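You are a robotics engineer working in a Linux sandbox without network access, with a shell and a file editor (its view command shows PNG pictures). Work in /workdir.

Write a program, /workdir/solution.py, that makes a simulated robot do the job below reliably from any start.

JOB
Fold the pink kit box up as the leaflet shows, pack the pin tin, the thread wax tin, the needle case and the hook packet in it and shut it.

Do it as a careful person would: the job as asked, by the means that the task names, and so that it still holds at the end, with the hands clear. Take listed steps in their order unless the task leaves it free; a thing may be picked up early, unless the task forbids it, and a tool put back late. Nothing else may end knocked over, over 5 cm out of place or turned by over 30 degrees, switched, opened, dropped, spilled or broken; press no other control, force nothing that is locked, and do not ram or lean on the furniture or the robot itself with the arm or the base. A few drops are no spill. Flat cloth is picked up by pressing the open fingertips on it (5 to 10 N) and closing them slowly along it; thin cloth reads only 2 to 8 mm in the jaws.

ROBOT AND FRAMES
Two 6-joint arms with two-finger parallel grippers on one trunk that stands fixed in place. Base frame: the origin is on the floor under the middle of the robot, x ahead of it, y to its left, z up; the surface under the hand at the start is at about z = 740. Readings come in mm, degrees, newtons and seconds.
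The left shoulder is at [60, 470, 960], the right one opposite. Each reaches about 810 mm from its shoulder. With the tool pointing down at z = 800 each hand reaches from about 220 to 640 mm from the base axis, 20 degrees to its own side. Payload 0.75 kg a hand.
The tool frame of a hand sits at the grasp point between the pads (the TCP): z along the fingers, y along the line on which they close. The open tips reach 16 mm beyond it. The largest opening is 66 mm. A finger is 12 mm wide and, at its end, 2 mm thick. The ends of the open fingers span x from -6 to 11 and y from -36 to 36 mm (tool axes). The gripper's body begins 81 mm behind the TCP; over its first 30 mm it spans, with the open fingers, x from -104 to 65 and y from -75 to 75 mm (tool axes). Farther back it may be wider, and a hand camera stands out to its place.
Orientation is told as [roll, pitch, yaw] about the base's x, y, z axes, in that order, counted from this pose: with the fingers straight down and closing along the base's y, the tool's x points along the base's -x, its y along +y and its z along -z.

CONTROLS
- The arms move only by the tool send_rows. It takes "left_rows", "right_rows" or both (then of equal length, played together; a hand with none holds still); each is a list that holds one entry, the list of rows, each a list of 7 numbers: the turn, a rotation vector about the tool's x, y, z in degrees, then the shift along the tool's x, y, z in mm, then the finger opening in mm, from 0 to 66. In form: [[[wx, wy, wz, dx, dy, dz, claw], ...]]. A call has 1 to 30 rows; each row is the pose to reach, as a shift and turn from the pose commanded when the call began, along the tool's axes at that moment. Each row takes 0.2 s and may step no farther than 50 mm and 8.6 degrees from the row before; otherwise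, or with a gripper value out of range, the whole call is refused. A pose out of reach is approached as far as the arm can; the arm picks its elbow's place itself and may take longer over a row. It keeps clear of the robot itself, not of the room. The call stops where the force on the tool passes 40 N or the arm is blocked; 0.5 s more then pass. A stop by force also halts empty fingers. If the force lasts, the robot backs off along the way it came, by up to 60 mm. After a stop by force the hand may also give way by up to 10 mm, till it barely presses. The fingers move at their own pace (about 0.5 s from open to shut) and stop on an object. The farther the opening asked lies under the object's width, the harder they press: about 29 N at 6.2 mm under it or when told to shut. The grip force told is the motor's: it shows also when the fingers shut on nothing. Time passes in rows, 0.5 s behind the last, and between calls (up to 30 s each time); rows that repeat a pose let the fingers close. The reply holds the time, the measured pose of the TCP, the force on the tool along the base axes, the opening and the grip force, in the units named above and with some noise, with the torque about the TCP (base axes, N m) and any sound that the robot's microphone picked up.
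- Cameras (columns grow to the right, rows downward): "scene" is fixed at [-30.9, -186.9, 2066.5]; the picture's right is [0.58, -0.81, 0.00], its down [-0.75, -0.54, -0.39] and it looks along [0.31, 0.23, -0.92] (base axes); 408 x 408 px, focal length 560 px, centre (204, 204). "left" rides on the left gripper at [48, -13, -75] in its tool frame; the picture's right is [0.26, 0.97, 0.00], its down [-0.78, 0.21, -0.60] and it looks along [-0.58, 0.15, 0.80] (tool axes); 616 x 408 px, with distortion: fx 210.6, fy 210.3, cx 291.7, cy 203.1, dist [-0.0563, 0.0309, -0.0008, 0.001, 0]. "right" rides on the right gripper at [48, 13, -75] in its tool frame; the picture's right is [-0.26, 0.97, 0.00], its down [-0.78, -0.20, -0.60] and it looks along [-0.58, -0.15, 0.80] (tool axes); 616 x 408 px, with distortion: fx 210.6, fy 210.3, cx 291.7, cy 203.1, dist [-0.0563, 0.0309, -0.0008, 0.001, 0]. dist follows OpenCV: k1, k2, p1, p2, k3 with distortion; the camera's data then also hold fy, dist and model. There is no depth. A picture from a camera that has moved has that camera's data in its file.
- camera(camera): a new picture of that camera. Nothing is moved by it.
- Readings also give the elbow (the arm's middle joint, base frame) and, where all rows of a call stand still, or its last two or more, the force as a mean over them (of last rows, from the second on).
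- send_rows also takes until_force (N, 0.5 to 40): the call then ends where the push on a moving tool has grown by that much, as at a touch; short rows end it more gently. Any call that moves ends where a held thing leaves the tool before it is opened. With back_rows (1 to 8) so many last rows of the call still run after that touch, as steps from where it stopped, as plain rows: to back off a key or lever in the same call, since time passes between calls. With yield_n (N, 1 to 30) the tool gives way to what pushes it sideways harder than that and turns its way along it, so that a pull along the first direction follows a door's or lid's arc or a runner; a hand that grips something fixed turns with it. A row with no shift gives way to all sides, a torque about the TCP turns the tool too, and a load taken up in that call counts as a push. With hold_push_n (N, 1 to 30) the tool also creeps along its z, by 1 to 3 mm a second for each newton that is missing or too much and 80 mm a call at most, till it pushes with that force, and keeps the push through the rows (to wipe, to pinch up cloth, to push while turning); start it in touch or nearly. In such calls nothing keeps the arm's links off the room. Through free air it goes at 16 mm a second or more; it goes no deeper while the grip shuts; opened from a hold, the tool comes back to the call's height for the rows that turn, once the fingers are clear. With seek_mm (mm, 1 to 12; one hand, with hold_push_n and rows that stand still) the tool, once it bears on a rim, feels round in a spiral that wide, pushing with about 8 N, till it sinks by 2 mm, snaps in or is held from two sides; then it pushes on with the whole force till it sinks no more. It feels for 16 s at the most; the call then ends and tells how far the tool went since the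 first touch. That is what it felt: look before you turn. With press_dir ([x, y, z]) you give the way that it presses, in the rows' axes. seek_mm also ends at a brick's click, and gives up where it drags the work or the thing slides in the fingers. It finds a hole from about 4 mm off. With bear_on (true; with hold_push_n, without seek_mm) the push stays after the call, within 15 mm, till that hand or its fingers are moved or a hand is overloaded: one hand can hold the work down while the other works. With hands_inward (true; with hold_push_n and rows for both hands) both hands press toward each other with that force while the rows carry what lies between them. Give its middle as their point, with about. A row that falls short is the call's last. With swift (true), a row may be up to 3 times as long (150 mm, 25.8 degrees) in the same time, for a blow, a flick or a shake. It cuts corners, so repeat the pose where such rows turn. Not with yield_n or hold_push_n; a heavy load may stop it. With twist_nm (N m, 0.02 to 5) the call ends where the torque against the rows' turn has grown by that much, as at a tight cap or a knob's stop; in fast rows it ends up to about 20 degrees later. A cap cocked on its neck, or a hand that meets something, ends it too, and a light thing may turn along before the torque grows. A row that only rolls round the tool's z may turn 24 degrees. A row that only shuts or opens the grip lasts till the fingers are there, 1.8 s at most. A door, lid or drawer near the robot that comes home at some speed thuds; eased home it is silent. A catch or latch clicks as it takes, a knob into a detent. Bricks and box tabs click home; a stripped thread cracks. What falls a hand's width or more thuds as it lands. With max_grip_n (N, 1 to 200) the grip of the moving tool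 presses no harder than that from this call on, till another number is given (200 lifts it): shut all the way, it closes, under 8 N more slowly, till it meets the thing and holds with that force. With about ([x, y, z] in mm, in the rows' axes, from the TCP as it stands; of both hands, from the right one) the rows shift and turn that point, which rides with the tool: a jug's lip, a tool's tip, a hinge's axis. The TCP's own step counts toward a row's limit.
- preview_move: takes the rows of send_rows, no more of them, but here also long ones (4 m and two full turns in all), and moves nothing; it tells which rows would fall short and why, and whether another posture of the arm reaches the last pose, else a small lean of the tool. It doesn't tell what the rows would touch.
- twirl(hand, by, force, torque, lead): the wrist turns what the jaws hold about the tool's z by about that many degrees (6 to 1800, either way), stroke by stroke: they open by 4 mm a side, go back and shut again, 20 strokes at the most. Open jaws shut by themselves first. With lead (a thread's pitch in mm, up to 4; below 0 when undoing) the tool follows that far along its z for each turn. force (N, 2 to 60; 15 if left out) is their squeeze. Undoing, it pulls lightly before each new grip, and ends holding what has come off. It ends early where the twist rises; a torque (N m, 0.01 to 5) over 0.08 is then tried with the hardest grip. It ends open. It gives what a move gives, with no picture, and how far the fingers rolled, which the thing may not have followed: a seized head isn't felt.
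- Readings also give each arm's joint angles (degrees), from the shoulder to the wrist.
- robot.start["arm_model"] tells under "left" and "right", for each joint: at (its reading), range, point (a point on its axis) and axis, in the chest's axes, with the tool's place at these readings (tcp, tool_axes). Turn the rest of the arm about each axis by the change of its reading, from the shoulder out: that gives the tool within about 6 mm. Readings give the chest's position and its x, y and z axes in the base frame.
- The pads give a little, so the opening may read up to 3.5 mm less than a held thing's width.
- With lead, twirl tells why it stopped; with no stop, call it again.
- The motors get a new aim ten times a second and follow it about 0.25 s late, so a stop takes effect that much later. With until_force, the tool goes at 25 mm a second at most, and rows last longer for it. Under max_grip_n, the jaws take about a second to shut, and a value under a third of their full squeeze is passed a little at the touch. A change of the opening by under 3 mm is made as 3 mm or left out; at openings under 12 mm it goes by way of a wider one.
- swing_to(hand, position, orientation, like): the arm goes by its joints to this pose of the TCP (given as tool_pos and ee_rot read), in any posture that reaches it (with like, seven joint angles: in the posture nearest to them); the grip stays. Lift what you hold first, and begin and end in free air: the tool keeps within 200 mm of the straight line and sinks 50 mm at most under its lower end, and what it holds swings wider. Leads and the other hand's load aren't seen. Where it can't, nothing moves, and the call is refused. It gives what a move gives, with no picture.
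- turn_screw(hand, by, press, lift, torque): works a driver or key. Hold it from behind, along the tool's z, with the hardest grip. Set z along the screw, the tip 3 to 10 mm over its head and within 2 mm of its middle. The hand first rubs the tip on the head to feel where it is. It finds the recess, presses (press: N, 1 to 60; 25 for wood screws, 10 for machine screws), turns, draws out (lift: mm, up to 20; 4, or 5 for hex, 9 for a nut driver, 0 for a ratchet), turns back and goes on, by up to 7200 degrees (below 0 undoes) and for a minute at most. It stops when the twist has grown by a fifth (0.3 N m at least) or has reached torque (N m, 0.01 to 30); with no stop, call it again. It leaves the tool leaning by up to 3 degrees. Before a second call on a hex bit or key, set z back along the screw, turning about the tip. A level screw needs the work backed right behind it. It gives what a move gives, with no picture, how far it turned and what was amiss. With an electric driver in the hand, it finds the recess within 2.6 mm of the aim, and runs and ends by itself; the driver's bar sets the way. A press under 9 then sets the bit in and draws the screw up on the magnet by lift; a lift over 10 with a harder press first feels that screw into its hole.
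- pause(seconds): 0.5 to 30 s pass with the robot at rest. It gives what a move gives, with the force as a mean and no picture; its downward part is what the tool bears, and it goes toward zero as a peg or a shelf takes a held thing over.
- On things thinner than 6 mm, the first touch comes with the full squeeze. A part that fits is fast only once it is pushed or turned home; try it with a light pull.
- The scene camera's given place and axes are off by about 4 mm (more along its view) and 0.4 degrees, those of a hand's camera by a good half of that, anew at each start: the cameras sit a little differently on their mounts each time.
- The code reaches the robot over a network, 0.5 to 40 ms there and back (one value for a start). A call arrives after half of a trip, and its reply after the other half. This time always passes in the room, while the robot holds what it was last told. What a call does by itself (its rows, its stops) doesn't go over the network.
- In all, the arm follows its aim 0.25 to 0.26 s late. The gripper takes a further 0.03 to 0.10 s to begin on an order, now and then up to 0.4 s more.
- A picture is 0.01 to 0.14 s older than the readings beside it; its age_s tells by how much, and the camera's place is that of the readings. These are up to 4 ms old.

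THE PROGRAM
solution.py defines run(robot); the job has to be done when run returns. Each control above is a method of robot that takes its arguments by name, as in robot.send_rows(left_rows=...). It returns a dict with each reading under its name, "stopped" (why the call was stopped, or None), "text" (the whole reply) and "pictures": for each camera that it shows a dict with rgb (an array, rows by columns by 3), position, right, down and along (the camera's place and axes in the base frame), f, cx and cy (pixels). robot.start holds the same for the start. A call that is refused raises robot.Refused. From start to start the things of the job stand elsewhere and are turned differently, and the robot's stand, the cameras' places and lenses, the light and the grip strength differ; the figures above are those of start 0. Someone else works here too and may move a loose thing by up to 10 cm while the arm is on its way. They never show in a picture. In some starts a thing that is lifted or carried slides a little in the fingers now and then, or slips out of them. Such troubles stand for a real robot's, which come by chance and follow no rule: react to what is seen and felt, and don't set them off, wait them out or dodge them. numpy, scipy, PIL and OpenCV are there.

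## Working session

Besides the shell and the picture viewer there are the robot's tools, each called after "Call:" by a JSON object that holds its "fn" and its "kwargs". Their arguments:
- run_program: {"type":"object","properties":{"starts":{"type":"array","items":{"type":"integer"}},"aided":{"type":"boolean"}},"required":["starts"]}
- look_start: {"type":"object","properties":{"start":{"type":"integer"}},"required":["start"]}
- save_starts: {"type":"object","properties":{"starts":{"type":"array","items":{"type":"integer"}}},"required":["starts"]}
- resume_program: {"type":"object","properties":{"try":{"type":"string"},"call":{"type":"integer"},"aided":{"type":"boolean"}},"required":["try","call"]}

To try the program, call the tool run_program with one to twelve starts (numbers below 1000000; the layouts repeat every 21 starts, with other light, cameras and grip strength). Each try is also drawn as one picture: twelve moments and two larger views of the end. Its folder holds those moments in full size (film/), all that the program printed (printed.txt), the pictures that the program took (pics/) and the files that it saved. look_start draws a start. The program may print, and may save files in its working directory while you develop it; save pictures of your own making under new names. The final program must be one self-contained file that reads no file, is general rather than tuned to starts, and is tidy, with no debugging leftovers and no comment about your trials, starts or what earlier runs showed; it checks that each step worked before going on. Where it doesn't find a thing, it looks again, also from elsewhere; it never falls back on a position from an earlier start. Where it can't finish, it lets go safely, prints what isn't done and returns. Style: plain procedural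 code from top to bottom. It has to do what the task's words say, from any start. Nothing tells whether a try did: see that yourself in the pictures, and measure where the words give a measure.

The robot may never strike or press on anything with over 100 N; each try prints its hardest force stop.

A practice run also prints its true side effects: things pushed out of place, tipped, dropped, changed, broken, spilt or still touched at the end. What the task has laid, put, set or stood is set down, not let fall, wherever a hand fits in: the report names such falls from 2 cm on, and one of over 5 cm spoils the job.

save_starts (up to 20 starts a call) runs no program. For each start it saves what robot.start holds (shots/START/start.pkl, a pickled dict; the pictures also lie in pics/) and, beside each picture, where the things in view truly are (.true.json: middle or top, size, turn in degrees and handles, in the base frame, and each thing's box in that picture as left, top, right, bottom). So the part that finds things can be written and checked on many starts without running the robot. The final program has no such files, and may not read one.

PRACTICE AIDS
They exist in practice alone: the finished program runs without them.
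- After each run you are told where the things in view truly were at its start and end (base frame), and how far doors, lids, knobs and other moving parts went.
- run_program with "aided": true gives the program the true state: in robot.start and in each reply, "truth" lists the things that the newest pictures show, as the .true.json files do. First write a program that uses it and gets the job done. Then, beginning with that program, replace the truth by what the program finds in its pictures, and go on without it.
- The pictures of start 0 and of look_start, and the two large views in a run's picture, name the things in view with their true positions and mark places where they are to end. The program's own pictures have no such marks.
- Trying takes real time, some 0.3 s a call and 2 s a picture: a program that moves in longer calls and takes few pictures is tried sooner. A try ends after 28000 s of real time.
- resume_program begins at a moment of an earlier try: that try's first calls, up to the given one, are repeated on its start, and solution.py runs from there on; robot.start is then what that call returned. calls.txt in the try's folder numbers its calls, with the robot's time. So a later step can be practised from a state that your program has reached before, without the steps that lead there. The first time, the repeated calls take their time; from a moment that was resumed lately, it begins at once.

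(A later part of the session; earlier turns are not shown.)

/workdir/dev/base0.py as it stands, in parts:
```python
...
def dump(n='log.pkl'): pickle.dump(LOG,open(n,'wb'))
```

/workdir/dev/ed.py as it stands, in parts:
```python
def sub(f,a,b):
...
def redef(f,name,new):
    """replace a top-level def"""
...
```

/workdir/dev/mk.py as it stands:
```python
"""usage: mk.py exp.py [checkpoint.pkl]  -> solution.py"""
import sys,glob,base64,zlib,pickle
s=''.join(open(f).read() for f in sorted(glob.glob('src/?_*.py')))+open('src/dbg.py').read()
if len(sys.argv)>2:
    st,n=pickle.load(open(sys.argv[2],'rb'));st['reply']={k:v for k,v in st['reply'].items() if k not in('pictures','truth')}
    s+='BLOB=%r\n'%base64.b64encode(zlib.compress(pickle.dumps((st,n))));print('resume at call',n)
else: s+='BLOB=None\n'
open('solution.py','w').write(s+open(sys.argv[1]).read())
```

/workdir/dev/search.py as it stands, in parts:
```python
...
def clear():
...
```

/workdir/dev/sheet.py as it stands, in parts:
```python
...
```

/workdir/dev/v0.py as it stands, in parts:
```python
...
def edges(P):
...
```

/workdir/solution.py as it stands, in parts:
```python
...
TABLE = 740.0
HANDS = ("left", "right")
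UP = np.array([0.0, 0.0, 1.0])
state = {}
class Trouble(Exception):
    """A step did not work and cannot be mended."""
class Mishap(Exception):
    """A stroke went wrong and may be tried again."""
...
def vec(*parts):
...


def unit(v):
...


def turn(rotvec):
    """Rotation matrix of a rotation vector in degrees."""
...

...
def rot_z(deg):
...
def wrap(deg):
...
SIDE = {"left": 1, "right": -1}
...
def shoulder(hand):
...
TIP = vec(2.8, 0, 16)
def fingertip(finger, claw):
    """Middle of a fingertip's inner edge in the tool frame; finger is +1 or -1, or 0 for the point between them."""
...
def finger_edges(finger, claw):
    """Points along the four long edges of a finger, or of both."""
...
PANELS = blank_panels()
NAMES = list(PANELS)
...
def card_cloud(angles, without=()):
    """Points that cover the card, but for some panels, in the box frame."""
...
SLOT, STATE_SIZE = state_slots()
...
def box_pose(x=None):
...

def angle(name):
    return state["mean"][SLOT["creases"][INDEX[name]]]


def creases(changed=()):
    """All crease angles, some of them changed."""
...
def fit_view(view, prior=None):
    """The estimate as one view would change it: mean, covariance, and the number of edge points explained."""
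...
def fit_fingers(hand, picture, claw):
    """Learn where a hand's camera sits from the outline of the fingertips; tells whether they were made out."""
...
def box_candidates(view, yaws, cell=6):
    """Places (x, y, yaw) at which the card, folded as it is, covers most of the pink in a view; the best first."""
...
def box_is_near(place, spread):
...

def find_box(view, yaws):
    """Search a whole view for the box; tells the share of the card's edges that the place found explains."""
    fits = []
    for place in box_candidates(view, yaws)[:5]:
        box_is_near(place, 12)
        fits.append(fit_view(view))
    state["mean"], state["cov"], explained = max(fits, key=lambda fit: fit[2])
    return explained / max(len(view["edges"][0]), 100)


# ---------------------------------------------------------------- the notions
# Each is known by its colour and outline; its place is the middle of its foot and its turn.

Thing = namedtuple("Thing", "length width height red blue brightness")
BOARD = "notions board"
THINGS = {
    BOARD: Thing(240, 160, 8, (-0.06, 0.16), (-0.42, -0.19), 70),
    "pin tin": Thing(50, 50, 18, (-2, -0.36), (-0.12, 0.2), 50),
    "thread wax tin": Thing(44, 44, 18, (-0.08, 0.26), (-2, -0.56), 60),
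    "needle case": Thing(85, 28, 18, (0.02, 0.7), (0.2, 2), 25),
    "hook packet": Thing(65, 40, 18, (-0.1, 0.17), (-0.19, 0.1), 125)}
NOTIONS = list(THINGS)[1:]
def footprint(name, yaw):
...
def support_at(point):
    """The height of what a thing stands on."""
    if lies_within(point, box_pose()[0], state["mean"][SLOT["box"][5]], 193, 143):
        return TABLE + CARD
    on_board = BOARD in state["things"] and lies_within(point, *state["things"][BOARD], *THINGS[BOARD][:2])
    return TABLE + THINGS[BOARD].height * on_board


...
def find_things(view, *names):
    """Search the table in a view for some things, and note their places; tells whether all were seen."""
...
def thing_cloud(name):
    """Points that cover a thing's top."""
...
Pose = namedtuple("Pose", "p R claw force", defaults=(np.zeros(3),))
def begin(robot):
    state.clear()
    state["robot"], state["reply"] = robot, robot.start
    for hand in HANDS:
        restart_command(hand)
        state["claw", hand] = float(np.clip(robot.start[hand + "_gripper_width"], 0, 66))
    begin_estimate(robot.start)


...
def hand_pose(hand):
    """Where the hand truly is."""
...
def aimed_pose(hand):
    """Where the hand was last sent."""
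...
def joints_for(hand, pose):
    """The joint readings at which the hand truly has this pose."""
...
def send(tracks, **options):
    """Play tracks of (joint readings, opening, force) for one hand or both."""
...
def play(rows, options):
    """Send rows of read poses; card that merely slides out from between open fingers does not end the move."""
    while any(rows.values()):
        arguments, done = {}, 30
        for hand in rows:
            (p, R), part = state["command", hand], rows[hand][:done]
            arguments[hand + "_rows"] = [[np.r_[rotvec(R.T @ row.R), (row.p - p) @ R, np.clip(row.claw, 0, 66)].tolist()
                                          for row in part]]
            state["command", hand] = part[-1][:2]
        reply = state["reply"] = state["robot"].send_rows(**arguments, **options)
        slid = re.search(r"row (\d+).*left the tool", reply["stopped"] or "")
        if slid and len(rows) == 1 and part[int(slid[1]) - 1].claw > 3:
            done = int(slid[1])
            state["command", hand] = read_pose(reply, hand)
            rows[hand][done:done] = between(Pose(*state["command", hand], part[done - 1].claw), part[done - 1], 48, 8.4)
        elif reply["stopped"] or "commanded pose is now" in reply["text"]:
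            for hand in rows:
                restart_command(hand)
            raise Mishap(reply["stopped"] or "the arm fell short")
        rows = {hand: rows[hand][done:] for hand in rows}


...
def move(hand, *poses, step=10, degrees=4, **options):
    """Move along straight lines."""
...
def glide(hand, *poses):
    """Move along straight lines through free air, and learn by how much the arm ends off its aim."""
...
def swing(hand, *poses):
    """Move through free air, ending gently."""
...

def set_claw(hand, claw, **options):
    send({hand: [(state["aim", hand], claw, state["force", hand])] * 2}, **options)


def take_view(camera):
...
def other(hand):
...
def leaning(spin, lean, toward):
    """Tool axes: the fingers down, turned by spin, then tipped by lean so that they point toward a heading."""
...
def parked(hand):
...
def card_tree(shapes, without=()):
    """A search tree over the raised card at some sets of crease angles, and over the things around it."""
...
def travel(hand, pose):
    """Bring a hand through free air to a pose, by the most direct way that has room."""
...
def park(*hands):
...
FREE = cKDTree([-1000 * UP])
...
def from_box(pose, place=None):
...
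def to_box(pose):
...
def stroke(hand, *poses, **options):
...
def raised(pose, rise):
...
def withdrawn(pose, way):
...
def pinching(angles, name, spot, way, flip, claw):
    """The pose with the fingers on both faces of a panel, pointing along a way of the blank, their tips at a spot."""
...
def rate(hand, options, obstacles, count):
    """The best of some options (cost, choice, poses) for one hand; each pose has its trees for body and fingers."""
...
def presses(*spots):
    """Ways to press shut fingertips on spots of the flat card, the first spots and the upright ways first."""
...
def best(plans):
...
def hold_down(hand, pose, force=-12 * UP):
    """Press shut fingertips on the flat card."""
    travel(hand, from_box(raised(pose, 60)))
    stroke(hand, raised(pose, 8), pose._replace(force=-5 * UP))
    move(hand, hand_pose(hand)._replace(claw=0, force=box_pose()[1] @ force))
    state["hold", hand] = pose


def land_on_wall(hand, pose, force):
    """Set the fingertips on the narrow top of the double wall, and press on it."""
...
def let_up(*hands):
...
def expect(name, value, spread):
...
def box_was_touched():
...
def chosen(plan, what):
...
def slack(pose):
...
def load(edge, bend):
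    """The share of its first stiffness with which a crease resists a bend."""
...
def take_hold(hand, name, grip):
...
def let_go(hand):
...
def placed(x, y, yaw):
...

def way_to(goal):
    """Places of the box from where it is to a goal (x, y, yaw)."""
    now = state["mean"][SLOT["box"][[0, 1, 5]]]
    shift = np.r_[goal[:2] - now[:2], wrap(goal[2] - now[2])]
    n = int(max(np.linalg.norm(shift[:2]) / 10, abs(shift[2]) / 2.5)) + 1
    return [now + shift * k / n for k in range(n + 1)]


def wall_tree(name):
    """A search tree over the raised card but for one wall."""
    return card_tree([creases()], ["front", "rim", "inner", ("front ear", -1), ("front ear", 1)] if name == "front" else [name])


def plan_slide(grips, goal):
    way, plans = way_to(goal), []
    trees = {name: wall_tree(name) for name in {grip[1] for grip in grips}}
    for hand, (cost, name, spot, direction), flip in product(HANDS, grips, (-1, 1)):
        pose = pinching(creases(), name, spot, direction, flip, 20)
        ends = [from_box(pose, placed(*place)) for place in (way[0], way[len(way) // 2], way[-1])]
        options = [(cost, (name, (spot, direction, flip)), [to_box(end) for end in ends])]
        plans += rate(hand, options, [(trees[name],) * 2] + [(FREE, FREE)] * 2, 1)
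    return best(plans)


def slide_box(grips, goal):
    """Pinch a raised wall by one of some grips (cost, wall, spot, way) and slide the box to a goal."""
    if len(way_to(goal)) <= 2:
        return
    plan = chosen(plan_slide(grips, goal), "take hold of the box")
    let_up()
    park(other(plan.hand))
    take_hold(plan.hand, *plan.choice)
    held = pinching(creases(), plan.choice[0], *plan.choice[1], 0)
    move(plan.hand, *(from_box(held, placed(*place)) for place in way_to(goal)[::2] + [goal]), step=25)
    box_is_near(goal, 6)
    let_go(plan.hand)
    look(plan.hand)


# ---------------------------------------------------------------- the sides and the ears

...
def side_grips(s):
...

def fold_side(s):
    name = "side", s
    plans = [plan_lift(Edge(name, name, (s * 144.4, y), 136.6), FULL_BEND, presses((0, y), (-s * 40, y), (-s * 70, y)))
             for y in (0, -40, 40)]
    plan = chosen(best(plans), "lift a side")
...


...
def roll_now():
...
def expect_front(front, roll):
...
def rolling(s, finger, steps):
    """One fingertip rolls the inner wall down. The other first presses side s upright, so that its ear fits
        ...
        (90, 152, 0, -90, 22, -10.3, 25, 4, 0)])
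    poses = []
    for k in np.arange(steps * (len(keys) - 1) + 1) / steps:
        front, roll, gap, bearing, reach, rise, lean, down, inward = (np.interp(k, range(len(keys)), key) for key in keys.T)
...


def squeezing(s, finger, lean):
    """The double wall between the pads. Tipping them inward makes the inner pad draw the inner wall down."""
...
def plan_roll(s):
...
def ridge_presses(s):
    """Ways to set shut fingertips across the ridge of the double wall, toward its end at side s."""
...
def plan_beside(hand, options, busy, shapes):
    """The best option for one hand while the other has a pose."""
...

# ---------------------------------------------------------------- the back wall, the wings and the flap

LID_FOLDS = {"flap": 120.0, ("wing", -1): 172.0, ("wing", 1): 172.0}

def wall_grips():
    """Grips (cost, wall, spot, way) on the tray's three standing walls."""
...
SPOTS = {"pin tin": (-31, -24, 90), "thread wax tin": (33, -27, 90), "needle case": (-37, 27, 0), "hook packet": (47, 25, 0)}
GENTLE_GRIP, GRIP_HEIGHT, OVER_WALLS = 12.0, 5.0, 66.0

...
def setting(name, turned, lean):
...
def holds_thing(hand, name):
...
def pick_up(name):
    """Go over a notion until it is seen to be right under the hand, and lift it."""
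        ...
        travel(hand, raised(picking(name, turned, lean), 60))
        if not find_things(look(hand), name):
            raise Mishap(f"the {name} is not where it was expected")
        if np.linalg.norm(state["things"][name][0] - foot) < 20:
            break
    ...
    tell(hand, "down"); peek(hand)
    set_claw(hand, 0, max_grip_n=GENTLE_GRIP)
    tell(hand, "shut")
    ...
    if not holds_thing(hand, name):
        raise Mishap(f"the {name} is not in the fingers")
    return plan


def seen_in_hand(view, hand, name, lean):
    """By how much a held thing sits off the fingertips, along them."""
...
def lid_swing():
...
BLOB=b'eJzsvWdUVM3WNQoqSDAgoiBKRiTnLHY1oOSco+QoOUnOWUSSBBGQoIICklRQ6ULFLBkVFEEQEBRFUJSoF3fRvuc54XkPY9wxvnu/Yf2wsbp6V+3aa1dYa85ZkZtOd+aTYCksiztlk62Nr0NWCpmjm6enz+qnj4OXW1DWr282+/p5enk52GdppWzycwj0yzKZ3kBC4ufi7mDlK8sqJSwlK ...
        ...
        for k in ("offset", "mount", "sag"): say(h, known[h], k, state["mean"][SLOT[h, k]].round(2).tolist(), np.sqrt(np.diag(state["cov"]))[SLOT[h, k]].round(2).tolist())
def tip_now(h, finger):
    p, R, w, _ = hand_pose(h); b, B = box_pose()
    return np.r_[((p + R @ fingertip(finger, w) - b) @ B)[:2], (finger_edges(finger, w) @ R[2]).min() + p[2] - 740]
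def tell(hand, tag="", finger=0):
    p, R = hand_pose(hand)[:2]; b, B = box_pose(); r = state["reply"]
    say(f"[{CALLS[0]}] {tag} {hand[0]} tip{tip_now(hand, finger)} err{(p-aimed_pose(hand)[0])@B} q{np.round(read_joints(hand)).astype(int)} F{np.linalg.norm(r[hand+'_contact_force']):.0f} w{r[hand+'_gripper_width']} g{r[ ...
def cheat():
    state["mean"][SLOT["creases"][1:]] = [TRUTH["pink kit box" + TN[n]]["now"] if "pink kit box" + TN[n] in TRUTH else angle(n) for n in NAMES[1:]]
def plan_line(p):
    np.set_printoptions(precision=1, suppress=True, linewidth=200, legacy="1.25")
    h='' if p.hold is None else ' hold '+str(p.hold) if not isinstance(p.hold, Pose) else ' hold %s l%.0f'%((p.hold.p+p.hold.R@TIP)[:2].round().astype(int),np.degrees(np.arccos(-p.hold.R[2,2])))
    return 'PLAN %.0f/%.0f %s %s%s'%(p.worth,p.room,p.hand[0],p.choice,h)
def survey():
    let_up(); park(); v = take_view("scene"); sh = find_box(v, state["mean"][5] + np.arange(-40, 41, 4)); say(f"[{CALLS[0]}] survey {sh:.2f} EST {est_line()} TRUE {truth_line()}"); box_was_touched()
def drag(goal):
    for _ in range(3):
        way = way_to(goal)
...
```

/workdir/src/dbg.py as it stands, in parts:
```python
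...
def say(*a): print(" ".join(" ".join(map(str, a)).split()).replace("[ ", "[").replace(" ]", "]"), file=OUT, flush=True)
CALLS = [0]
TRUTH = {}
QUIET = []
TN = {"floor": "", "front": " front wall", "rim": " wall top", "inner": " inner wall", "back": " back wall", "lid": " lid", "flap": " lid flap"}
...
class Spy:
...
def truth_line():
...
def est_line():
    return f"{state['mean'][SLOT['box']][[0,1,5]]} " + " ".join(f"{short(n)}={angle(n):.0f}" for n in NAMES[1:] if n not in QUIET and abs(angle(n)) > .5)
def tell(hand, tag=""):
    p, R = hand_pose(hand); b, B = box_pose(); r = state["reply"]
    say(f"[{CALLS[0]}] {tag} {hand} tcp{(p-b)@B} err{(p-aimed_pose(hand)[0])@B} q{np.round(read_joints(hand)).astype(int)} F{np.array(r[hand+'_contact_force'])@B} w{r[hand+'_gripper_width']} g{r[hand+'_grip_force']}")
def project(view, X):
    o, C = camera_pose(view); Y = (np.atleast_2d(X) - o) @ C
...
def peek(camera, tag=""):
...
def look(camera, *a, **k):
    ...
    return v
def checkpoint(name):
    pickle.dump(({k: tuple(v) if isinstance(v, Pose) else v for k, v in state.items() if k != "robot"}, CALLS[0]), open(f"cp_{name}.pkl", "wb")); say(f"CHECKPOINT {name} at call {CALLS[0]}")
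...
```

```bash
cd /workdir; cat > /tmp/ed1.py <<'EOF'
exec(open('/workdir/dev/ed.py').read())
# ---- vision
redef('b_','find_box','''
def find_box(view, yaws):
    """Search a whole view for the box; tells whether a place was found that explains the card's edges."""
    fits = []
    for place in box_candidates(view, yaws)[:5]:
        box_is_near(place, 12)
        fits.append(fit_view(view))
    mean, cov, explained = max(fits, key=lambda fit: fit[2])
    found = explained > 0.65 * max(len(view["edges"][0]), 100)
    if found:
        state["mean"], state["cov"] = mean, cov
    say("find_box", view["camera"], explained, len(view["edges"][0]), est_line(), "TRUE", truth_line())
    return found
''')
sub('b_','''def angle(name):''','''def box_place():
    return state["mean"][SLOT["box"][[0, 1, 5]]]


def angle(name):''')
sub('b_','state["mean"][SLOT["box"][5]], 193, 143','box_place()[2], 193, 143')
# ---- motion
sub('c_','''    state["robot"], state["reply"] = robot, robot.start
''','''    state["robot"], state["reply"], state["clicks"] = robot, robot.start, 0
''')
sub('c_','''        slid = re.search''','''        state["clicks"] += "".join(re.findall(r"heard.*", reply["text"])).count("click")
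        slid = re.search''')
# ---- strokes
redef('d_','way_to','''
def way_to(goal):
    """Places of the box from where it is to a goal (x, y, yaw)."""
    now = box_place()
    shift = np.r_[goal[:2] - now[:2], wrap(goal[2] - now[2])]
    n = int(max(np.linalg.norm(shift[:2]) / 20, abs(shift[2]) / 5)) + 2
    return [now + shift * k / n for k in range(n + 1)]


def box_is_at(goal):
    return np.linalg.norm(goal[:2] - box_place()[:2]) < 10 and abs(wrap(goal[2] - box_place()[2])) < 3


def along_way(pose, goal):
    """A pose that rides with the box, as it is at the start, the middle and the end of the way to a goal."""
    way = way_to(goal)
    return [to_box(from_box(pose, placed(*place))) for place in (way[0], way[len(way) // 2], way[-1])]


def clear_of_board(goal):
    """A goal, shifted to the right until the card there keeps off the board."""
    goal, card = vec(*goal), card_cloud(creases())
    if BOARD in state["things"]:
        board, card = cKDTree(thing_cloud(BOARD)[:, :2]), (card[card[:, 2] < 30] @ rot_z(goal[2]).T)[:, :2]
        while board.query(card + goal[:2])[0].min() < 12:
            goal[1] -= 3
    return goal


def drag_blank(goal):
    """Press the fingertips of both hands on the flat blank and draw it over the mat toward a goal."""
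    ends = [(0, 200), (0, 260)], [(0, -30), (0, -95), (0, -150)]
    tree, holds = card_tree([creases()]), {}
    for hand, spots in zip(HANDS, ends[::-1] if lid_to_the_right() else ends):
        options = [(cost, pose, along_way(pressed, goal)) for cost, pose, (pressed,) in presses(*spots)(hand)]
        holds[hand] = chosen(best(rate(hand, options, [(tree, tree)] * 3, 1)), "draw the blank along").choice
    for hand in HANDS:
        hold_down(hand, holds[hand], -9 * UP)
    way = way_to(goal)
    push = 4 * unit(np.r_[(way[-1] - way[0])[:2], 1e-6]) - 9 * UP
    send({hand: [(joints_for(hand, from_box(holds[hand], placed(*place))), 0, push) for place in way] for hand in HANDS})
    let_up()
    box_is_near(0.8 * way[-1] + 0.2 * way[0], 6 + np.linalg.norm(way[-1] - way[0]) / 6)
    look("right")
    look("left")


def lid_to_the_right():
    return abs(wrap(box_place()[2])) > 90
''')
redef('d_','plan_slide','''
def plan_slide(grips, goal):
    plans, trees = [], {name: wall_tree(name) for name in {grip[1] for grip in grips}}
    for hand, (cost, name, spot, way), flip in product(HANDS, grips, (-1, 1)):
        poses = along_way(pinching(creases(), name, spot, way, flip, 20), goal)
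        plans += rate(hand, [(cost, (name, (spot, way, flip)), poses)], [(trees[name],) * 2] + [(FREE, FREE)] * 2, 1)
    return best(plans)


def slide_pinched(hand, pose, goal):
    move(hand, *(from_box(pose, placed(*place)) for place in way_to(goal)), step=25)
    box_is_near(goal, 6)
''')
redef('d_','slide_box','''
def slide_box(grips, goal):
    """Pinch a raised wall by one of some grips (cost, wall, spot, way) and slide the box to a goal."""
    plan = chosen(plan_slide(grips, goal), "take hold of the box")
    let_up()
    park(other(plan.hand))
    take_hold(plan.hand, *plan.choice)
    slide_pinched(plan.hand, pinching(creases(), plan.choice[0], *plan.choice[1], 0), goal)
    let_go(plan.hand)
    look(plan.hand)
''')
sub('d_','''    travel(hand, from_box(raised(pose, 60)))
    stroke(hand, raised(pose, 8)''','''    travel(hand, from_box(raised(pose, 60)))
    look(hand)
    stroke(hand, raised(pose, 8)''')
# ---- steps
sub('e_','''    poses = []
    for k in np.arange(steps''','''    keys[:7, :2] = np.maximum(keys[:7, :2], keys[0, :2])
    poses = []
    for k in np.arange(steps''')
sub('e_','''

# ---------------------------------------------------------------- the back wall''','''

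def roll_top_over(s):
    """Stand the front wall up and roll its top over the ears; the hand ends pinching the double wall."""
    plan = chosen(plan_roll(s), "roll the wall top over")
    hand, holder, finger, side = plan.hand, other(plan.hand), plan.choice[1], ("side", -s)
    let_up()
    park(hand)
    take_hold(holder, side, plan.hold)
    stroke(holder, pinching(creases({side: 90.5}), side, *plan.hold, 0)._replace(force=-5 * UP))
    expect(side, 90.5, 2)
    box_was_touched()
    look(holder)
    travel(hand, from_box(raised(rolling(s, finger, 1)[0][0], 45)))
    look(hand)
    poses = rolling(s, finger, 3)[0]
    stroke(hand, raised(poses[0], 8), poses[0])
    for k in range(1, len(poses), 3):
        stroke(hand, *poses[k:k + 3], step=6)
        tell(hand, f"key {k // 3 + 1}", finger)
        if k // 3 in (2, 4, 7, 10): peek(hand)
    stroke(hand, squeezing(s, finger, 25))
    set_claw(hand, 0)
    tell(hand, "shut", finger)
    stroke(hand, *(squeezing(s, finger, lean) for lean in (18, 12, 6, 0)), degrees=3)
    tell(hand, "upright", finger)
    if not 6 < state["reply"][hand + "_gripper_width"] < 12:
        raise Mishap("the wall top did not close over the ears")
    for name, value in (("front", 90), ("rim", 58), ("inner", 122), (("side", s), 90), (("front ear", -1), 90), (("front ear", 1), 90)):
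        expect(name, value, 1.5)
    let_go(holder)
    park(holder)
    return hand, finger


def seat_inner_wall(hand, finger, s):
    """While the other hand presses on the wall top, tip the pinch inward until the tabs click home."""
    presser, B = other(hand), box_pose()[1]
    plan = chosen(plan_beside(presser, ridge_presses(-s), hand_pose(hand), [creases()]), "press the wall top")
    land_on_wall(presser, plan.choice, vec(0, -2, -16))
    upright = hand_pose(hand)._replace(claw=0, force=-6 * UP)
    pivot = upright.p + upright.R @ fingertip(finger, 9)
    for press in (21, 23, 25):
        for lean in (-6, -12, -18, -24):
            R, width = B @ turn([lean, 0, 0]) @ B.T @ upright.R, (rot_z(lean) @ vec(9, 28, 0))[0]
            move(hand, upright._replace(p=pivot + UP * lean / 8 - R @ fingertip(finger, width), R=R), degrees=2)
            tell(hand, f"lean {lean}", finger)
        move(presser, hand_pose(presser)._replace(claw=0, force=B @ vec(0, -3, -press)))
        tell(presser, "pressed")
        set_claw(hand, state["reply"][hand + "_gripper_width"] - 1.5)
        move(hand, upright._replace(claw=7.5), degrees=2)
        tell(hand, "upright", finger)
        if state["clicks"]:
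            break
        set_claw(hand, 0)
    move(hand, slack(aimed_pose(hand)))
    let_go(hand)
    state["hold", presser] = plan.choice
    let_up()


def lock_front(goal):
    s, state["clicks"] = -1 if lid_to_the_right() else 1, 0
    hand, finger = roll_top_over(s)
    slide_pinched(hand, to_box(hand_pose(hand))._replace(claw=0, force=-UP), goal)
    seat_inner_wall(hand, finger, s)
    expect_front(90, 180)
    look(hand)
    park()
    look("scene")


# ---------------------------------------------------------------- the back wall''')
# ---- packing
redef('f_','pack','''
def set_down(hand, pose, name):
    glide(hand, raised(pose, 50), raised(pose, 26))
    move(hand, raised(pose, 4), pose._replace(force=-3 * UP), step=6)
    tell(hand, "down")
    move(hand, pose)
    set_claw(hand, min(66, THINGS[name].width + 8))
    move(hand, raised(aimed_pose(hand), 80))


def pack(name):
    if name not in state["things"]:
        seek(name)
    plan, origin = pick_up(name)
    hand, (_, flip, lean) = plan.hand, plan.choice
    pose = setting(name, flip, lean)._replace(claw=0)
    try:
        travel(hand, from_box(raised(pose, OVER_WALLS + 8)))
        view = look(hand)
    except Mishap:
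        if holds_thing(hand, name):
            travel(hand, raised(origin, OVER_WALLS))
            set_down(hand, origin, name)
        raise
    if not holds_thing(hand, name):
        raise Mishap(f"the {name} has slipped out")
    shift = rot_z(SPOTS[name][2] + flip)[:, 0] * seen_in_hand(view, hand, name, lean)
    set_down(hand, from_box(pose._replace(p=pose.p - shift)), name)
    box_was_touched()
    find_things(look(hand), name)


def is_packed(name):
    """Whether a notion lies in the box, out of the way of the wings and the flap."""
    if name not in state["things"]:
        return False
    (foot, yaw), (b, B) = state["things"][name], box_pose()
    corners = (footprint(name, yaw) + (foot - b)[:2]) @ B[:2, :2]
    say("packed?", name, corners.min(0), corners.max(0))
    return (abs(corners - [0, 3]) < [87, 62]).all()
''')
sub('f_','''        raise Mishap(f"the {name} is not in the fingers")
    return plan''','''        raise Mishap(f"the {name} is not in the fingers")
    return plan, pose._replace(claw=0)''')
sub('f_','''        if not find_things(look(hand), name):
''','''        if not find_things(look(hand), name):
            del state["things"][name]
''')
sub('c_','''def set_claw(hand, claw, **options):
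    send({hand: [(state["aim", hand], claw, state["force", hand])] * 2}, **options)''','''def set_claw(hand, claw, limit=200):
    send({hand: [(state["aim", hand], claw, state["force", hand])] * 2}, max_grip_n=limit)''')
sub('f_','max_grip_n=GENTLE_GRIP','GENTLE_GRIP')
EOF
python3 /tmp/ed1.py
cat > src/h_run.py <<'EOF'


# ---------------------------------------------------------------- finding things again

def views_around():
    """Views of the table: from the scene camera, then from the hands at one place after another."""
    park()
    for camera in ("scene", *HANDS):
        yield take_view(camera)
    for x, y in ((330, 230), (340, 70), (450, 330), (450, 150)):
        for hand in HANDS:
            travel(hand, Pose(vec(x, y * SIDE[hand], 930), leaning(0, 0, 0), 66))
            yield take_view(hand)
            park(hand)


def seek(*names):
    missing = list(names)
    for view in views_around():
        missing = [name for name in missing if not find_things(view, name)]
        if not missing:
            return
    raise Trouble(f"the {missing[0]} is nowhere to be seen")


def seek_box(yaws):
    if not any(find_box(view, yaws) for view in views_around()):
        raise Trouble("the box is nowhere to be seen")
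    box_was_touched()


def get_bearings(start):
    """Find the box and the notions, and learn the arms' errors by looking at the blank from several postures."""
    known = {hand: fit_fingers(hand, start["pictures"][hand], state["claw", hand]) for hand in HANDS}
    for hand in HANDS:
        swing(hand, parked(hand))
    seek_box(range(0, 360, 6))
    for hand in HANDS:
        s, away = SIDE[hand], (box_pose()[0] + 60 * box_pose()[1][:, 1] - shoulder(hand)) * [1, 1, 0]
        over = shoulder(hand) * [1, 1, 0] + unit(away) * min(np.linalg.norm(away), 505)
        for x, y, z, spin, lean, toward in VIEWPOINTS:
            travel(hand, Pose(over + vec(x, s * y, TABLE + z), leaning(s * spin, lean, s * toward), 66))
            view = look(hand)
            known[hand] = known[hand] or fit_fingers(hand, view["picture"], 66)
        park(hand)
    say("fingers", known)
    seek(*THINGS)
    state["bearings"] = True


VIEWPOINTS = ((0, 0, 160, 0, 10, 180), (0, -40, 110, -70, 30, -90), (40, 0, 100, -120, 12, 180),
              (-20, -40, 110, 30, 35, -40), (0, 20, 80, -60, 0, 0))


def free_hands():
    """Let go of whatever is pressed or pinched, and take both hands out of the way."""
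    let_up()
    for hand in HANDS:
        here = hand_pose(hand)
        if here.p[2] < TABLE + 110:
            move(hand, here._replace(claw=state["claw", hand]))
            set_claw(hand, min(66, here.claw + 20))
            move(hand, withdrawn(aimed_pose(hand), 45), step=15)
    park()


def recover(worked):
    """After a mishap, find out anew where the box is and how the creases that were worked on stand."""
    free_hands()
    for name in worked:
        expect(name, angle(name), 15)
    seek_box(box_place()[2] + np.arange(-40, 41, 4))
    for name in worked:
        expect(name, angle(name), 15)
    look("scene")


# ---------------------------------------------------------------- the job
# Each step has a place (x, y, yaw) of the box where both hands have room for it:
# one for a blank that lay with its lid to the left, and one for the right.

PLACES = {
    "near side": ((425, -125, 10), (432, -65, 172)),
    "far side": ((352, -155, -16), (380, -115, 170)),
    "ears": ((365, -200, 3), (352, -15, 186)),
    "front": ((386, -122, -20), (387, -12, 168)),
    "lock": ((386, -122, -20), (385, 48, 202)),
    "back": ((350, -100, -35), (368, 50, 200)),
    "wings": ((300, -20, -90), (300, -20, -90)),
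    "lid": ((370, 35, -120), (370, 35, -120))}
Step = namedtuple("Step", "what place action done worked")
ATTEMPTS = 4


def place_box(goal):
    """Bring the box to a goal, by a wall if one stands already."""
    for _ in range(4):
        grips = wall_grips() if state["clicks"] else [grip for s in (-1, 1) if angle(("side", s)) > 60 for grip in side_grips(s)]
        if box_is_at(goal):
            return
        if grips:
            slide_box(grips, goal)
        else:
            drag_blank(goal)


def crease_step(what, place, name, action, least):
    return Step(what, place, lambda: action(name), lambda: angle(name) > least, [name])


def job_steps(right):
    near, label = 1 if right else -1, {-1: "left", 1: "right"}
    front, places = ["front", "rim", "inner"], {name: pair[right] for name, pair in PLACES.items()}
    ears = [("front ear", -near), ("front ear", near), ("back ear", near), ("back ear", -near)]
    return [
        crease_step(f"fold the {label[near]} side up", places["near side"], ("side", near), fold_side, 70),
        crease_step(f"fold the {label[-near]} side up", places["far side"], ("side", -near), fold_side, 70),
        *(crease_step(f"fold the {label[ear[1]]} {ear[0]} in", places["ears"], ear, fold_ear, 72) for ear in ears),
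        Step("raise the front wall", places["front"], lift_front, lambda: angle("front") > 25, front),
        Step("bend the wall top over", places["front"], bend_top, lambda: roll_now() > 53, front),
        Step("click the inner wall down", places["lock"], lambda: lock_front(clear_of_board(places["lock"])),
             lambda: state["clicks"] and roll_now() > 160, front + [("side", -1), ("side", 1)]),
        Step("fold the back wall up", places["back"], raise_back, lambda: angle("back") > 25, ["back"]),
        crease_step("fold the lid's flap in", places["back"], "flap", fold_on_lid, 62),
        *(crease_step(f"fold the lid's {label[s]} wing in", places["wings"], ("wing", s), fold_on_lid, 89) for s in (-1, 1)),
        Step("set the tray down", None, lower_tray, lambda: state["base"] == "floor", ["back"]),
        *(Step(f"pack the {name}", places["lid"], lambda name=name: pack(name), lambda name=name: is_packed(name), [])
          for name in NOTIONS),
        Step("shut the lid", places["lid"], shut_lid, lambda: lid_swing() > 172, ["back", "lid"])]


def carry_out(step):
    """Try a step until it is seen to be done."""
    reason = "it does not hold"
    for attempt in range(ATTEMPTS):
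        say("=====", step.what, attempt); checkpoint(step.what, attempt)
        try:
            if attempt:
                recover(step.worked)
                if step.done():
                    return
            if step.place:
                place_box(clear_of_board(step.place))
            step.action()
            if step.done():
                return
        except Mishap as mishap:
            reason = mishap
            say("MISHAP", mishap); peek("scene")
    raise Trouble(reason)


def run(robot):
    begin(robot)
    left_to_do = ["find the box and the notions"]
    try:
        get_bearings(robot.start)
        steps = job_steps(lid_to_the_right())
        for k, step in enumerate(steps):
            left_to_do = [later.what for later in steps[k:]]
            carry_out(step)
        print("The box is folded, packed and shut.")
    except (Trouble, Mishap, robot.Refused) as trouble:
        print(f"Stopped: {trouble}. Not done: {'; '.join(left_to_do)}.")
    try:
        free_hands()
    except (Mishap, robot.Refused) as trouble:
        print(f"The hands could not be cleared: {trouble}.")
EOF
python3 - <<'EOF'
exec(open('/workdir/dev/ed.py').read())
sub('e_','''def fold_side(s):
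    name = "side", s
''','''def fold_side(name):
    s = name[1]
''')
s=open('/workdir/src/dbg.py').read()
a=s.index('def tell('); b=s.index('def project(')
s=s[:a]+'''def tip_now(h, finger):
    p, R, w, _ = hand_pose(h); b, B = box_pose()
    return np.r_[((p + R @ fingertip(finger, w) - b) @ B)[:2], (finger_edges(finger, w) @ R[2]).min() + p[2] - 740]
def tell(hand, tag="", finger=0):
    p, R = hand_pose(hand)[:2]; b, B = box_pose(); r = state["reply"]
    say(f"[{CALLS[0]}] {tag} {hand[0]} tip{tip_now(hand, finger)} err{(p-aimed_pose(hand)[0])@B} F{np.linalg.norm(r[hand+'_contact_force']):.0f} w{r[hand+'_gripper_width']} g{r[hand+'_grip_force']} {truth_line()}")
def cheat():
    state["mean"][SLOT["creases"][1:]] = [TRUTH["pink kit box" + TN[n]]["now"] if "pink kit box" + TN[n] in TRUTH else angle(n) for n in NAMES[1:]]
def plan_line(p):
    np.set_printoptions(precision=1, suppress=True, linewidth=200, legacy="1.25")
    h='' if p.hold is None else ' hold '+str(p.hold) if not isinstance(p.hold, Pose) else ' hold %s l%.0f'%((p.hold.p+p.hold.R@TIP)[:2].round().astype(int),np.degrees(np.arccos(-p.hold.R[2,2])))
    c = p.choice
    if isinstance(c, Pose): c = '%s l%.0f'%((c.p+c.R@TIP)[:2].round().astype(int),np.degrees(np.arccos(-c.R[2,2])))
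    elif isinstance(c[0], Edge): c = (c[0].spot, *c[1:])
    return 'PLAN %.0f/%.0f %s %s%s'%(p.worth,p.room,p.hand[0],c,h)
'''+s[b:]
a=s.index('def checkpoint(')
s=s[:a]+'''STEP = [0]
def checkpoint(name, attempt=0):
    tag = f"{STEP[0]:02d}" + (f"_{attempt}" if attempt else "") if " " in name else name
    pickle.dump(({k: tuple(v) if isinstance(v, Pose) else v for k, v in state.items() if k != "robot"}, CALLS[0]), open(f"cp_{tag}.pkl", "wb")); say(f"CP {tag} call {CALLS[0]} t={state['reply']['time_s']:.0f}")
def restore(robot, blob):
    import base64, zlib
    st, CALLS[0] = pickle.loads(zlib.decompress(base64.b64decode(blob))); state.clear(); state["base"] = "floor"; state["things"] = {}; state["clicks"] = 2; state.update(st); state["robot"] = Spy(robot)
    for h in HANDS: state["hold", h] = Pose(*state["hold", h]) if state.get(("hold", h)) else None
_carry_out = carry_out
def carry_out(step):
    QUIET[:] = [n for n in NAMES if n not in step.worked and not (step.worked and PANELS[step.worked[0]][0] == n)] if "inner" not in step.worked else [n for n in NAMES if n[0] in ("back ear", "wing") or n in ("flap",)]
    if "shut" in step.what: QUIET[:] = [n for n in NAMES if n[0] in ("front ear",)]
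    _carry_out(step); QUIET[:] = []; say("DONE", step.what, "EST", est_line(), "TRUE", truth_line()); STEP[0] += 1
    if STEP[0] == LAST[0]: checkpoint("next step"); raise Trouble("dev stop")
LAST = [99]
_run = run
def run(robot):
    if BLOB is None: return _run(Spy(robot))
    restore(robot, BLOB); STEP[0] = FIRST
    try:
        if "right" not in state: state["right"] = False
        for step in job_steps(state["right"])[FIRST:]: carry_out(step)
    except (Trouble, Mishap) as e: say("STOP", e); print("STOP", e)
    free_hands(); peek("scene")
_job_steps = job_steps
def job_steps(right): state["right"] = right; return _job_steps(right)
'''
open('/workdir/src/dbg.py','w').write(s)
open('/workdir/dev/mk.py','w').write('''"""usage: mk.py [run step [last]] [+extra.py] -> solution.py"""
import sys,glob,base64,zlib,pickle
a=[x for x in sys.argv[1:] if x[0]!='+']; extra=[x[1:] for x in sys.argv[1:] if x[0]=='+']
s=''.join(open(f).read() for f in sorted(glob.glob('src/?_*.py')))+open('src/dbg.py').read()
if len(a)>1:
    d=sorted(glob.glob(f'runs/{a[0]}*'))[-1]; tag,_,first=a[1].partition(':')
    st,n=pickle.load(open(f'{d}/cp_{tag}.pkl','rb'));st['reply']={k:v for k,v in st['reply'].items() if k not in('pictures','truth')}
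    s+='BLOB=%r\\nFIRST=%d\\n'%(base64.b64encode(zlib.compress(pickle.dumps((st,n)))),int(first or tag[:2]));print('resume',d,'at call',n)
    if len(a)>2: s+='LAST[0]=%s\\n'%a[2]
else: s+='BLOB=None\\n'+('LAST[0]=%s\\n'%a[0] if a else '')
open('solution.py','w').write(s+''.join(open(f).read() for f in extra)); compile(open('solution.py').read(),'s','exec')
''')
EOF
python3 dev/mk.py 054 prepack:14; python3 -m pyflakes solution.py 2>/dev/null | head
```

```text
resume runs/054_start9 at call 349
```

Call:
{"fn": "resume_program", "kwargs": {"try": "054_start9", "call": 349, "aided": true}}

```text
start 9: the program ran to its end; ended at 871 s after 90 calls; force stops 0; side effects: none; picture: runs/055_start9/film.png
truly, at the start (base frame, mm): pink kit box middle [448.0, -71.0, 741.0], turned 0.0 degrees; pin tin middle [528.0, 374.0, 757.0], turned -88.0 degrees; pink kit box inside top [448.0, -69.0, 743.0], turned 0.0 degrees; thread wax tin middle [532.0, 294.0, 757.0], turned -88.0 degrees; needle case middle [455.0, 331.0, 757.0], turned -84.0 degrees; hook packet middle [382.0, 328.0, 757.0], turned -93.0 degrees; notions board middle [460.0, 331.0, 744.0], turned -88.0 degrees; pink kit box left side middle [328.0, -71.0, 741.0], turned to 0.0 degrees (shut 90.0, open 0.0); pink kit box left back ear middle [328.0, 25.0, 741.0], turned to 0.0 degrees (shut 90.0, open 0.0); pink kit box lid flap middle [449.0, 201.0, 741.0], turned to 0.0 degrees (shut 90.0, open 0.0); pink kit box left lid wing middle [339.0, 119.0, 741.0], turned to 0.0 degrees (shut 90.0, open 0.0); pink kit box left front ear middle [328.0, -168.0, 741.0], turned to -0.0 degrees (shut 90.0, open 0.0); pink kit box back wall middle [449.0, 25.0, 741.0], turned to -0.0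 degrees (shut 90.0, open 0.0); pink kit box lid middle [449.0, 115.0, 741.0], turned to 0.0 degrees (shut 90.0, open 0.0); pink kit box front wall middle [448.0, -167.0, 741.0], turned to -0.0 degrees (shut 90.0, open 0.0); pink kit box wall top middle [448.0, -194.0, 741.0], turned to -0.0 degrees (shut 90.0, open 0.0)
truly, at the end (base frame, mm): pink kit box middle [377.0, 36.0, 741.0], turned -119.0 degrees; pink kit box inside top [378.0, 35.0, 743.0], turned -119.0 degrees; notions board middle [460.0, 331.0, 744.0], turned -88.0 degrees; pink kit box wall top middle [317.0, 70.0, 790.0], turned to 76.9 degrees (shut 90.0, open 0.0); pink kit box left side middle [424.0, 119.0, 766.0], turned to 91.6 degrees (shut 90.0, open 0.0); pink kit box front wall middle [314.0, 71.0, 766.0], turned to 89.6 degrees (shut 90.0, open 0.0); pink kit box inner wall middle [320.0, 68.0, 767.0], turned to 102.1 degrees (shut 90.0, open 0.0); pink kit box lid flap middle [324.0, 66.0, 769.0], turned to 86.9 degrees (shut 90.0, open 0.0); pink kit box right side middle [329.0, -48.0, 766.0], turned to 89.5 degrees (shut 90.0, open 0.0); pink kit box right lid wing middle [337.0, -43.0, 772.0], turned to 101.7 degrees (shut 90.0, open 0.0); pink kit box lid middle [383.0, 32.0, 789.0], turned to 92.7 degrees (shut 90.0, open 0.0)
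truly, parts that move: pink kit box left side turns from 90 (shut) to 0 (open) degrees: 0 at the start, 0 to 91.6 on the way, 91.6 at the end; pink kit box left back ear turns from 90 (shut) to 0 (open) degrees: 0 at the start, 0 to 89.5 on the way, 89.5 at the end; pink kit box lid flap turns from 90 (shut) to 0 (open) degrees: 0 at the start, 0 to 94.8 on the way, 86.9 at the end; pink kit box left lid wing turns from 90 (shut) to 0 (open) degrees: 0 at the start, 0 to 102.1 on the way, 102 at the end; pink kit box left front ear turns from 90 (shut) to 0 (open) degrees: -0 at the start, -0 to -0 on the way, -0 at the end; pink kit box back wall turns from 90 (shut) to 0 (open) degrees: -0 at the start, -0 to 90.5 on the way, 87.4 at the end; pink kit box lid turns from 90 (shut) to 0 (open) degrees: 0 at the start, -0.6 to 92.7 on the way, 92.7 at the end; pink kit box front wall turns from 90 (shut) to 0 (open) degrees: -0 at the start, -0 to 90.6 on the way, 89.6 at the end
```

```bash
cd /workdir; grep -v "^thing\|above\|look\|CP " runs/055_start9/dbg.txt | cut -c1-200; python3 dev/sheet.py 055 408 500 4 0.6
```

```text
===== pack the pin tin 0
pick up the pin tin PLAN 25/25 l (0, 0, 0)
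[353] down l tip[-365.4 -33.4 11.7] err[0.7 -1.3 -1.2] F6 w65.8 g0.1 (377,37,1,-119)
[355] shut l tip[-366.2 -33.7 9.7] err[-0. -1.6 -3.2] F5 w49.0 g10.2 (377,37,1,-119)
in hand 1.5859946 [5.3 0.7 0.] 29.121354370806955
[360] down l tip[-33.4 -30.8 4.4] err[-2.3 -1.5 -3.3] F5 w49.0 g10.0 (377,37,1,-119)
packed? pin tin [-58.9 -51.6] [-8.9 -1.6]
DONE pack the pin tin EST [370.3 34.4 -119.6] front=89 rim=83 inner=96 back=41 flap=71 ssi-=93 fea-=90 bea-=82 wwi-=101 ssi+=91 fea+=90 bea+=82 wwi+=103 TRUE (377,37,1,-119) front=90 rim=77 inner=102 
===== pack the thread wax tin 0
pick up the thread wax tin PLAN 25/25 l (0, 0, 0)
[368] down l tip[-300. 10.3 13.6] err[-0.4 0.3 0.7] F5 w64.1 g0.1 (377,37,1,-119)
[370] shut l tip[-300.3 8.9 11.1] err[-0.7 -1. -1.9] F6 w43.1 g9.4 (377,37,1,-119)
in hand 1.6673598 [0.9 0.5 0.] 29.503221362818806
[375] down l tip[31.2 -30.2 4.5] err[-1.8 -2.3 -3.3] F7 w43.1 g9.8 (377,37,1,-119)
packed? thread wax tin [13.9 -48.9] [57.9 -4.9]
DONE pack the thread wax tin EST [371.1 34.9 -119.6] front=89 rim=83 inner=96 back=41 flap=71 ssi-=93 fea-=90 bea-=82 wwi-=101 ssi+=91 fea+=90 bea+=82 wwi+=103 TRUE (377,37,1,-119) front=90 rim=77 inn
===== pack the needle case 0
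pick up the needle case PLAN 25/25 l (0, 180, 0)
[383] down l tip[-292.8 -77.2 11.3] err[0. -1.4 -1.5] F4 w52.1 g0.0 (377,37,1,-119)
[385] shut l tip[-293.8 -76.4 11.] err[-1. -0.6 -1.9] F4 w27.4 g9.8 (377,37,1,-119)
in hand 1.0329094 [0.9 0.5 0.] 0.0
[390] down l tip[-37.9 25.3 5.2] err[-1.7 -1.6 -2.5] F8 w27.4 g9.8 (377,37,1,-119)
packed? needle case [-78.2 17.1] [7.2 46.4]
DONE pack the needle case EST [369.9 35.7 -119.4] front=89 rim=83 inner=96 back=41 flap=71 ssi-=93 fea-=90 bea-=82 wwi-=101 ssi+=91 fea+=90 bea+=82 wwi+=103 TRUE (377,37,1,-119) front=90 rim=77 inner=
===== pack the hook packet 0
pick up the hook packet PLAN 19/24 l (0, 180, -15)
[398] down l tip[-254.4 -134.9 13.2] err[-0.3 0.3 0.3] F4 w61.3 g0.1 (377,37,1,-119)
[400] shut l tip[-255.4 -136.3 11.2] err[-1.2 -1. -1.8] F6 w38.9 g10.0 (377,37,1,-119)
in hand 0.8982444 [-16.2 2.4 0.] 6.0
[405] down l tip[46.6 24.1 5.1] err[-1.9 -0.9 -2.6] F12 w38.9 g10.2 (377,37,1,-119)
packed? hook packet [14.6 5.3] [80. 46.]
DONE pack the hook packet EST [370.8 34.8 -119.3] front=89 rim=83 inner=96 back=41 flap=71 ssi-=93 fea-=90 bea-=82 wwi-=101 ssi+=91 fea+=90 bea+=82 wwi+=103 TRUE (377,37,1,-119) front=90 rim=77 inner=
===== shut the lid 0
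swing the lid PLAN 18/25 r (1, 30, 90) hold (-30, -1)
[414] landed l tip[-32.2 -65.5 52.1] err[-1.3 -0.5 1.2] F16 w32.8 g1.1 (377,37,1,-119) front=90 rim=77 inner=102 back=38 lid=-1 ssi-=92 bea-=88 wwi-=102 ssi+=89 bea+=85
[419] to 148.0 r tip[67.4 -11.1 103.6] err[1.3 -0.3 -1.] F10 w0.0 g25.6 (377,38,2,-119) front=90 rim=77 inner=102 lid=57 flap=70 ssi-=92 wwi-=102 ssi+=89 bea+=90 wwi+=102
[423] to 172.0 r tip[67. -23.1 63.3] err[0.9 3.8 -1.8] F8 w0.0 g26.0 (377,37,1,-119) front=91 rim=77 inner=102 lid=83 flap=95 ssi-=92 wwi-=102 ssi+=89 bea+=90 wwi+=102
[426] to 180 r tip[68.9 -28.9 45.5] err[2.7 -0.5 -5.3] F6 w0.0 g25.6 (377,36,1,-119) front=90 rim=77 inner=102 back=90 lid=92 flap=88 wwi-=102 ssi+=89 bea+=91 wwi+=102
DONE shut the lid EST [370.3 35.1 -120.5] front=89 rim=83 inner=96 back=91 lid=89 flap=88 ssi-=93 fea-=90 bea-=82 wwi-=101 ssi+=91 fea+=90 bea+=82 wwi+=103 TRUE (377,36,1,-119) front=90 rim=77 inner=1
9
```

View /workdir/view/a.png

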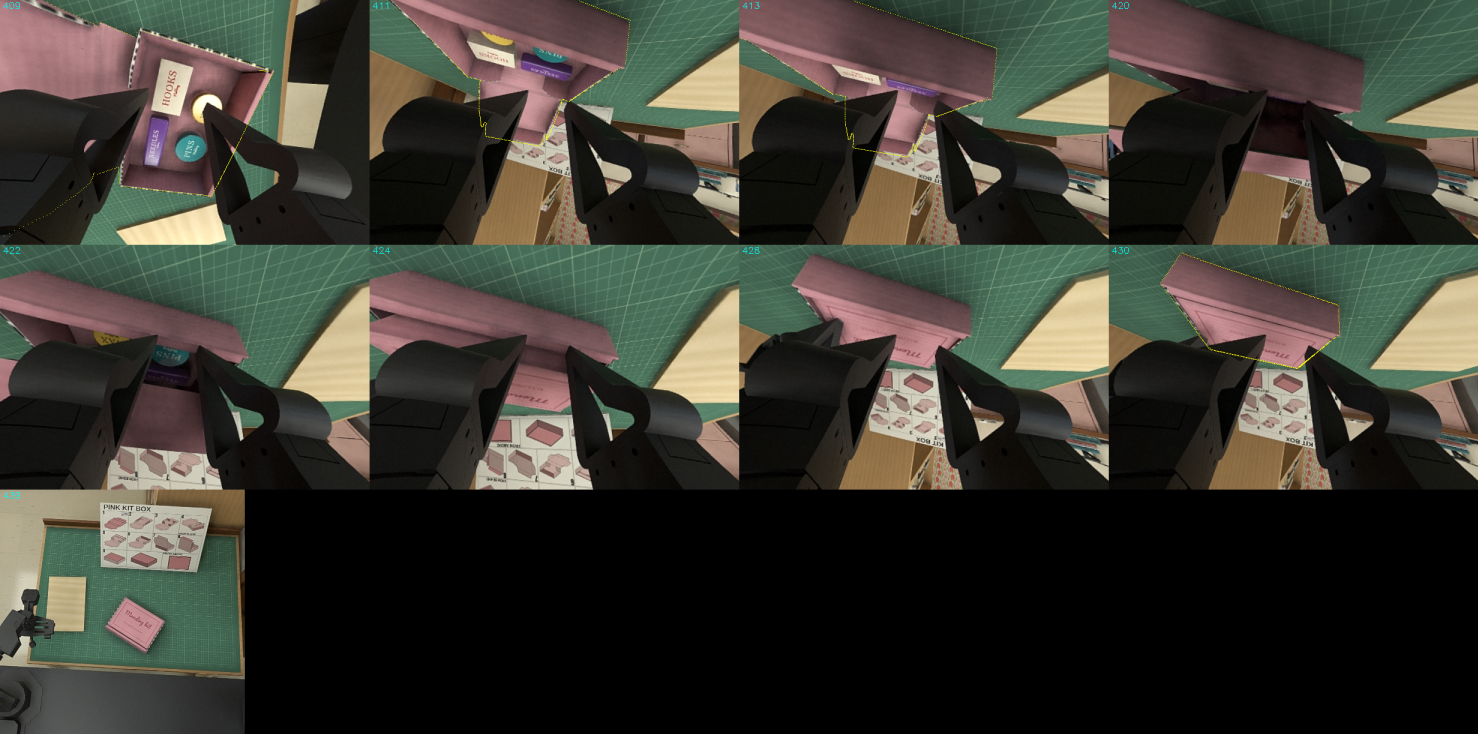

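```bash
cd /workdir; python3 dev/mk.py
```

```text
(no output)
```

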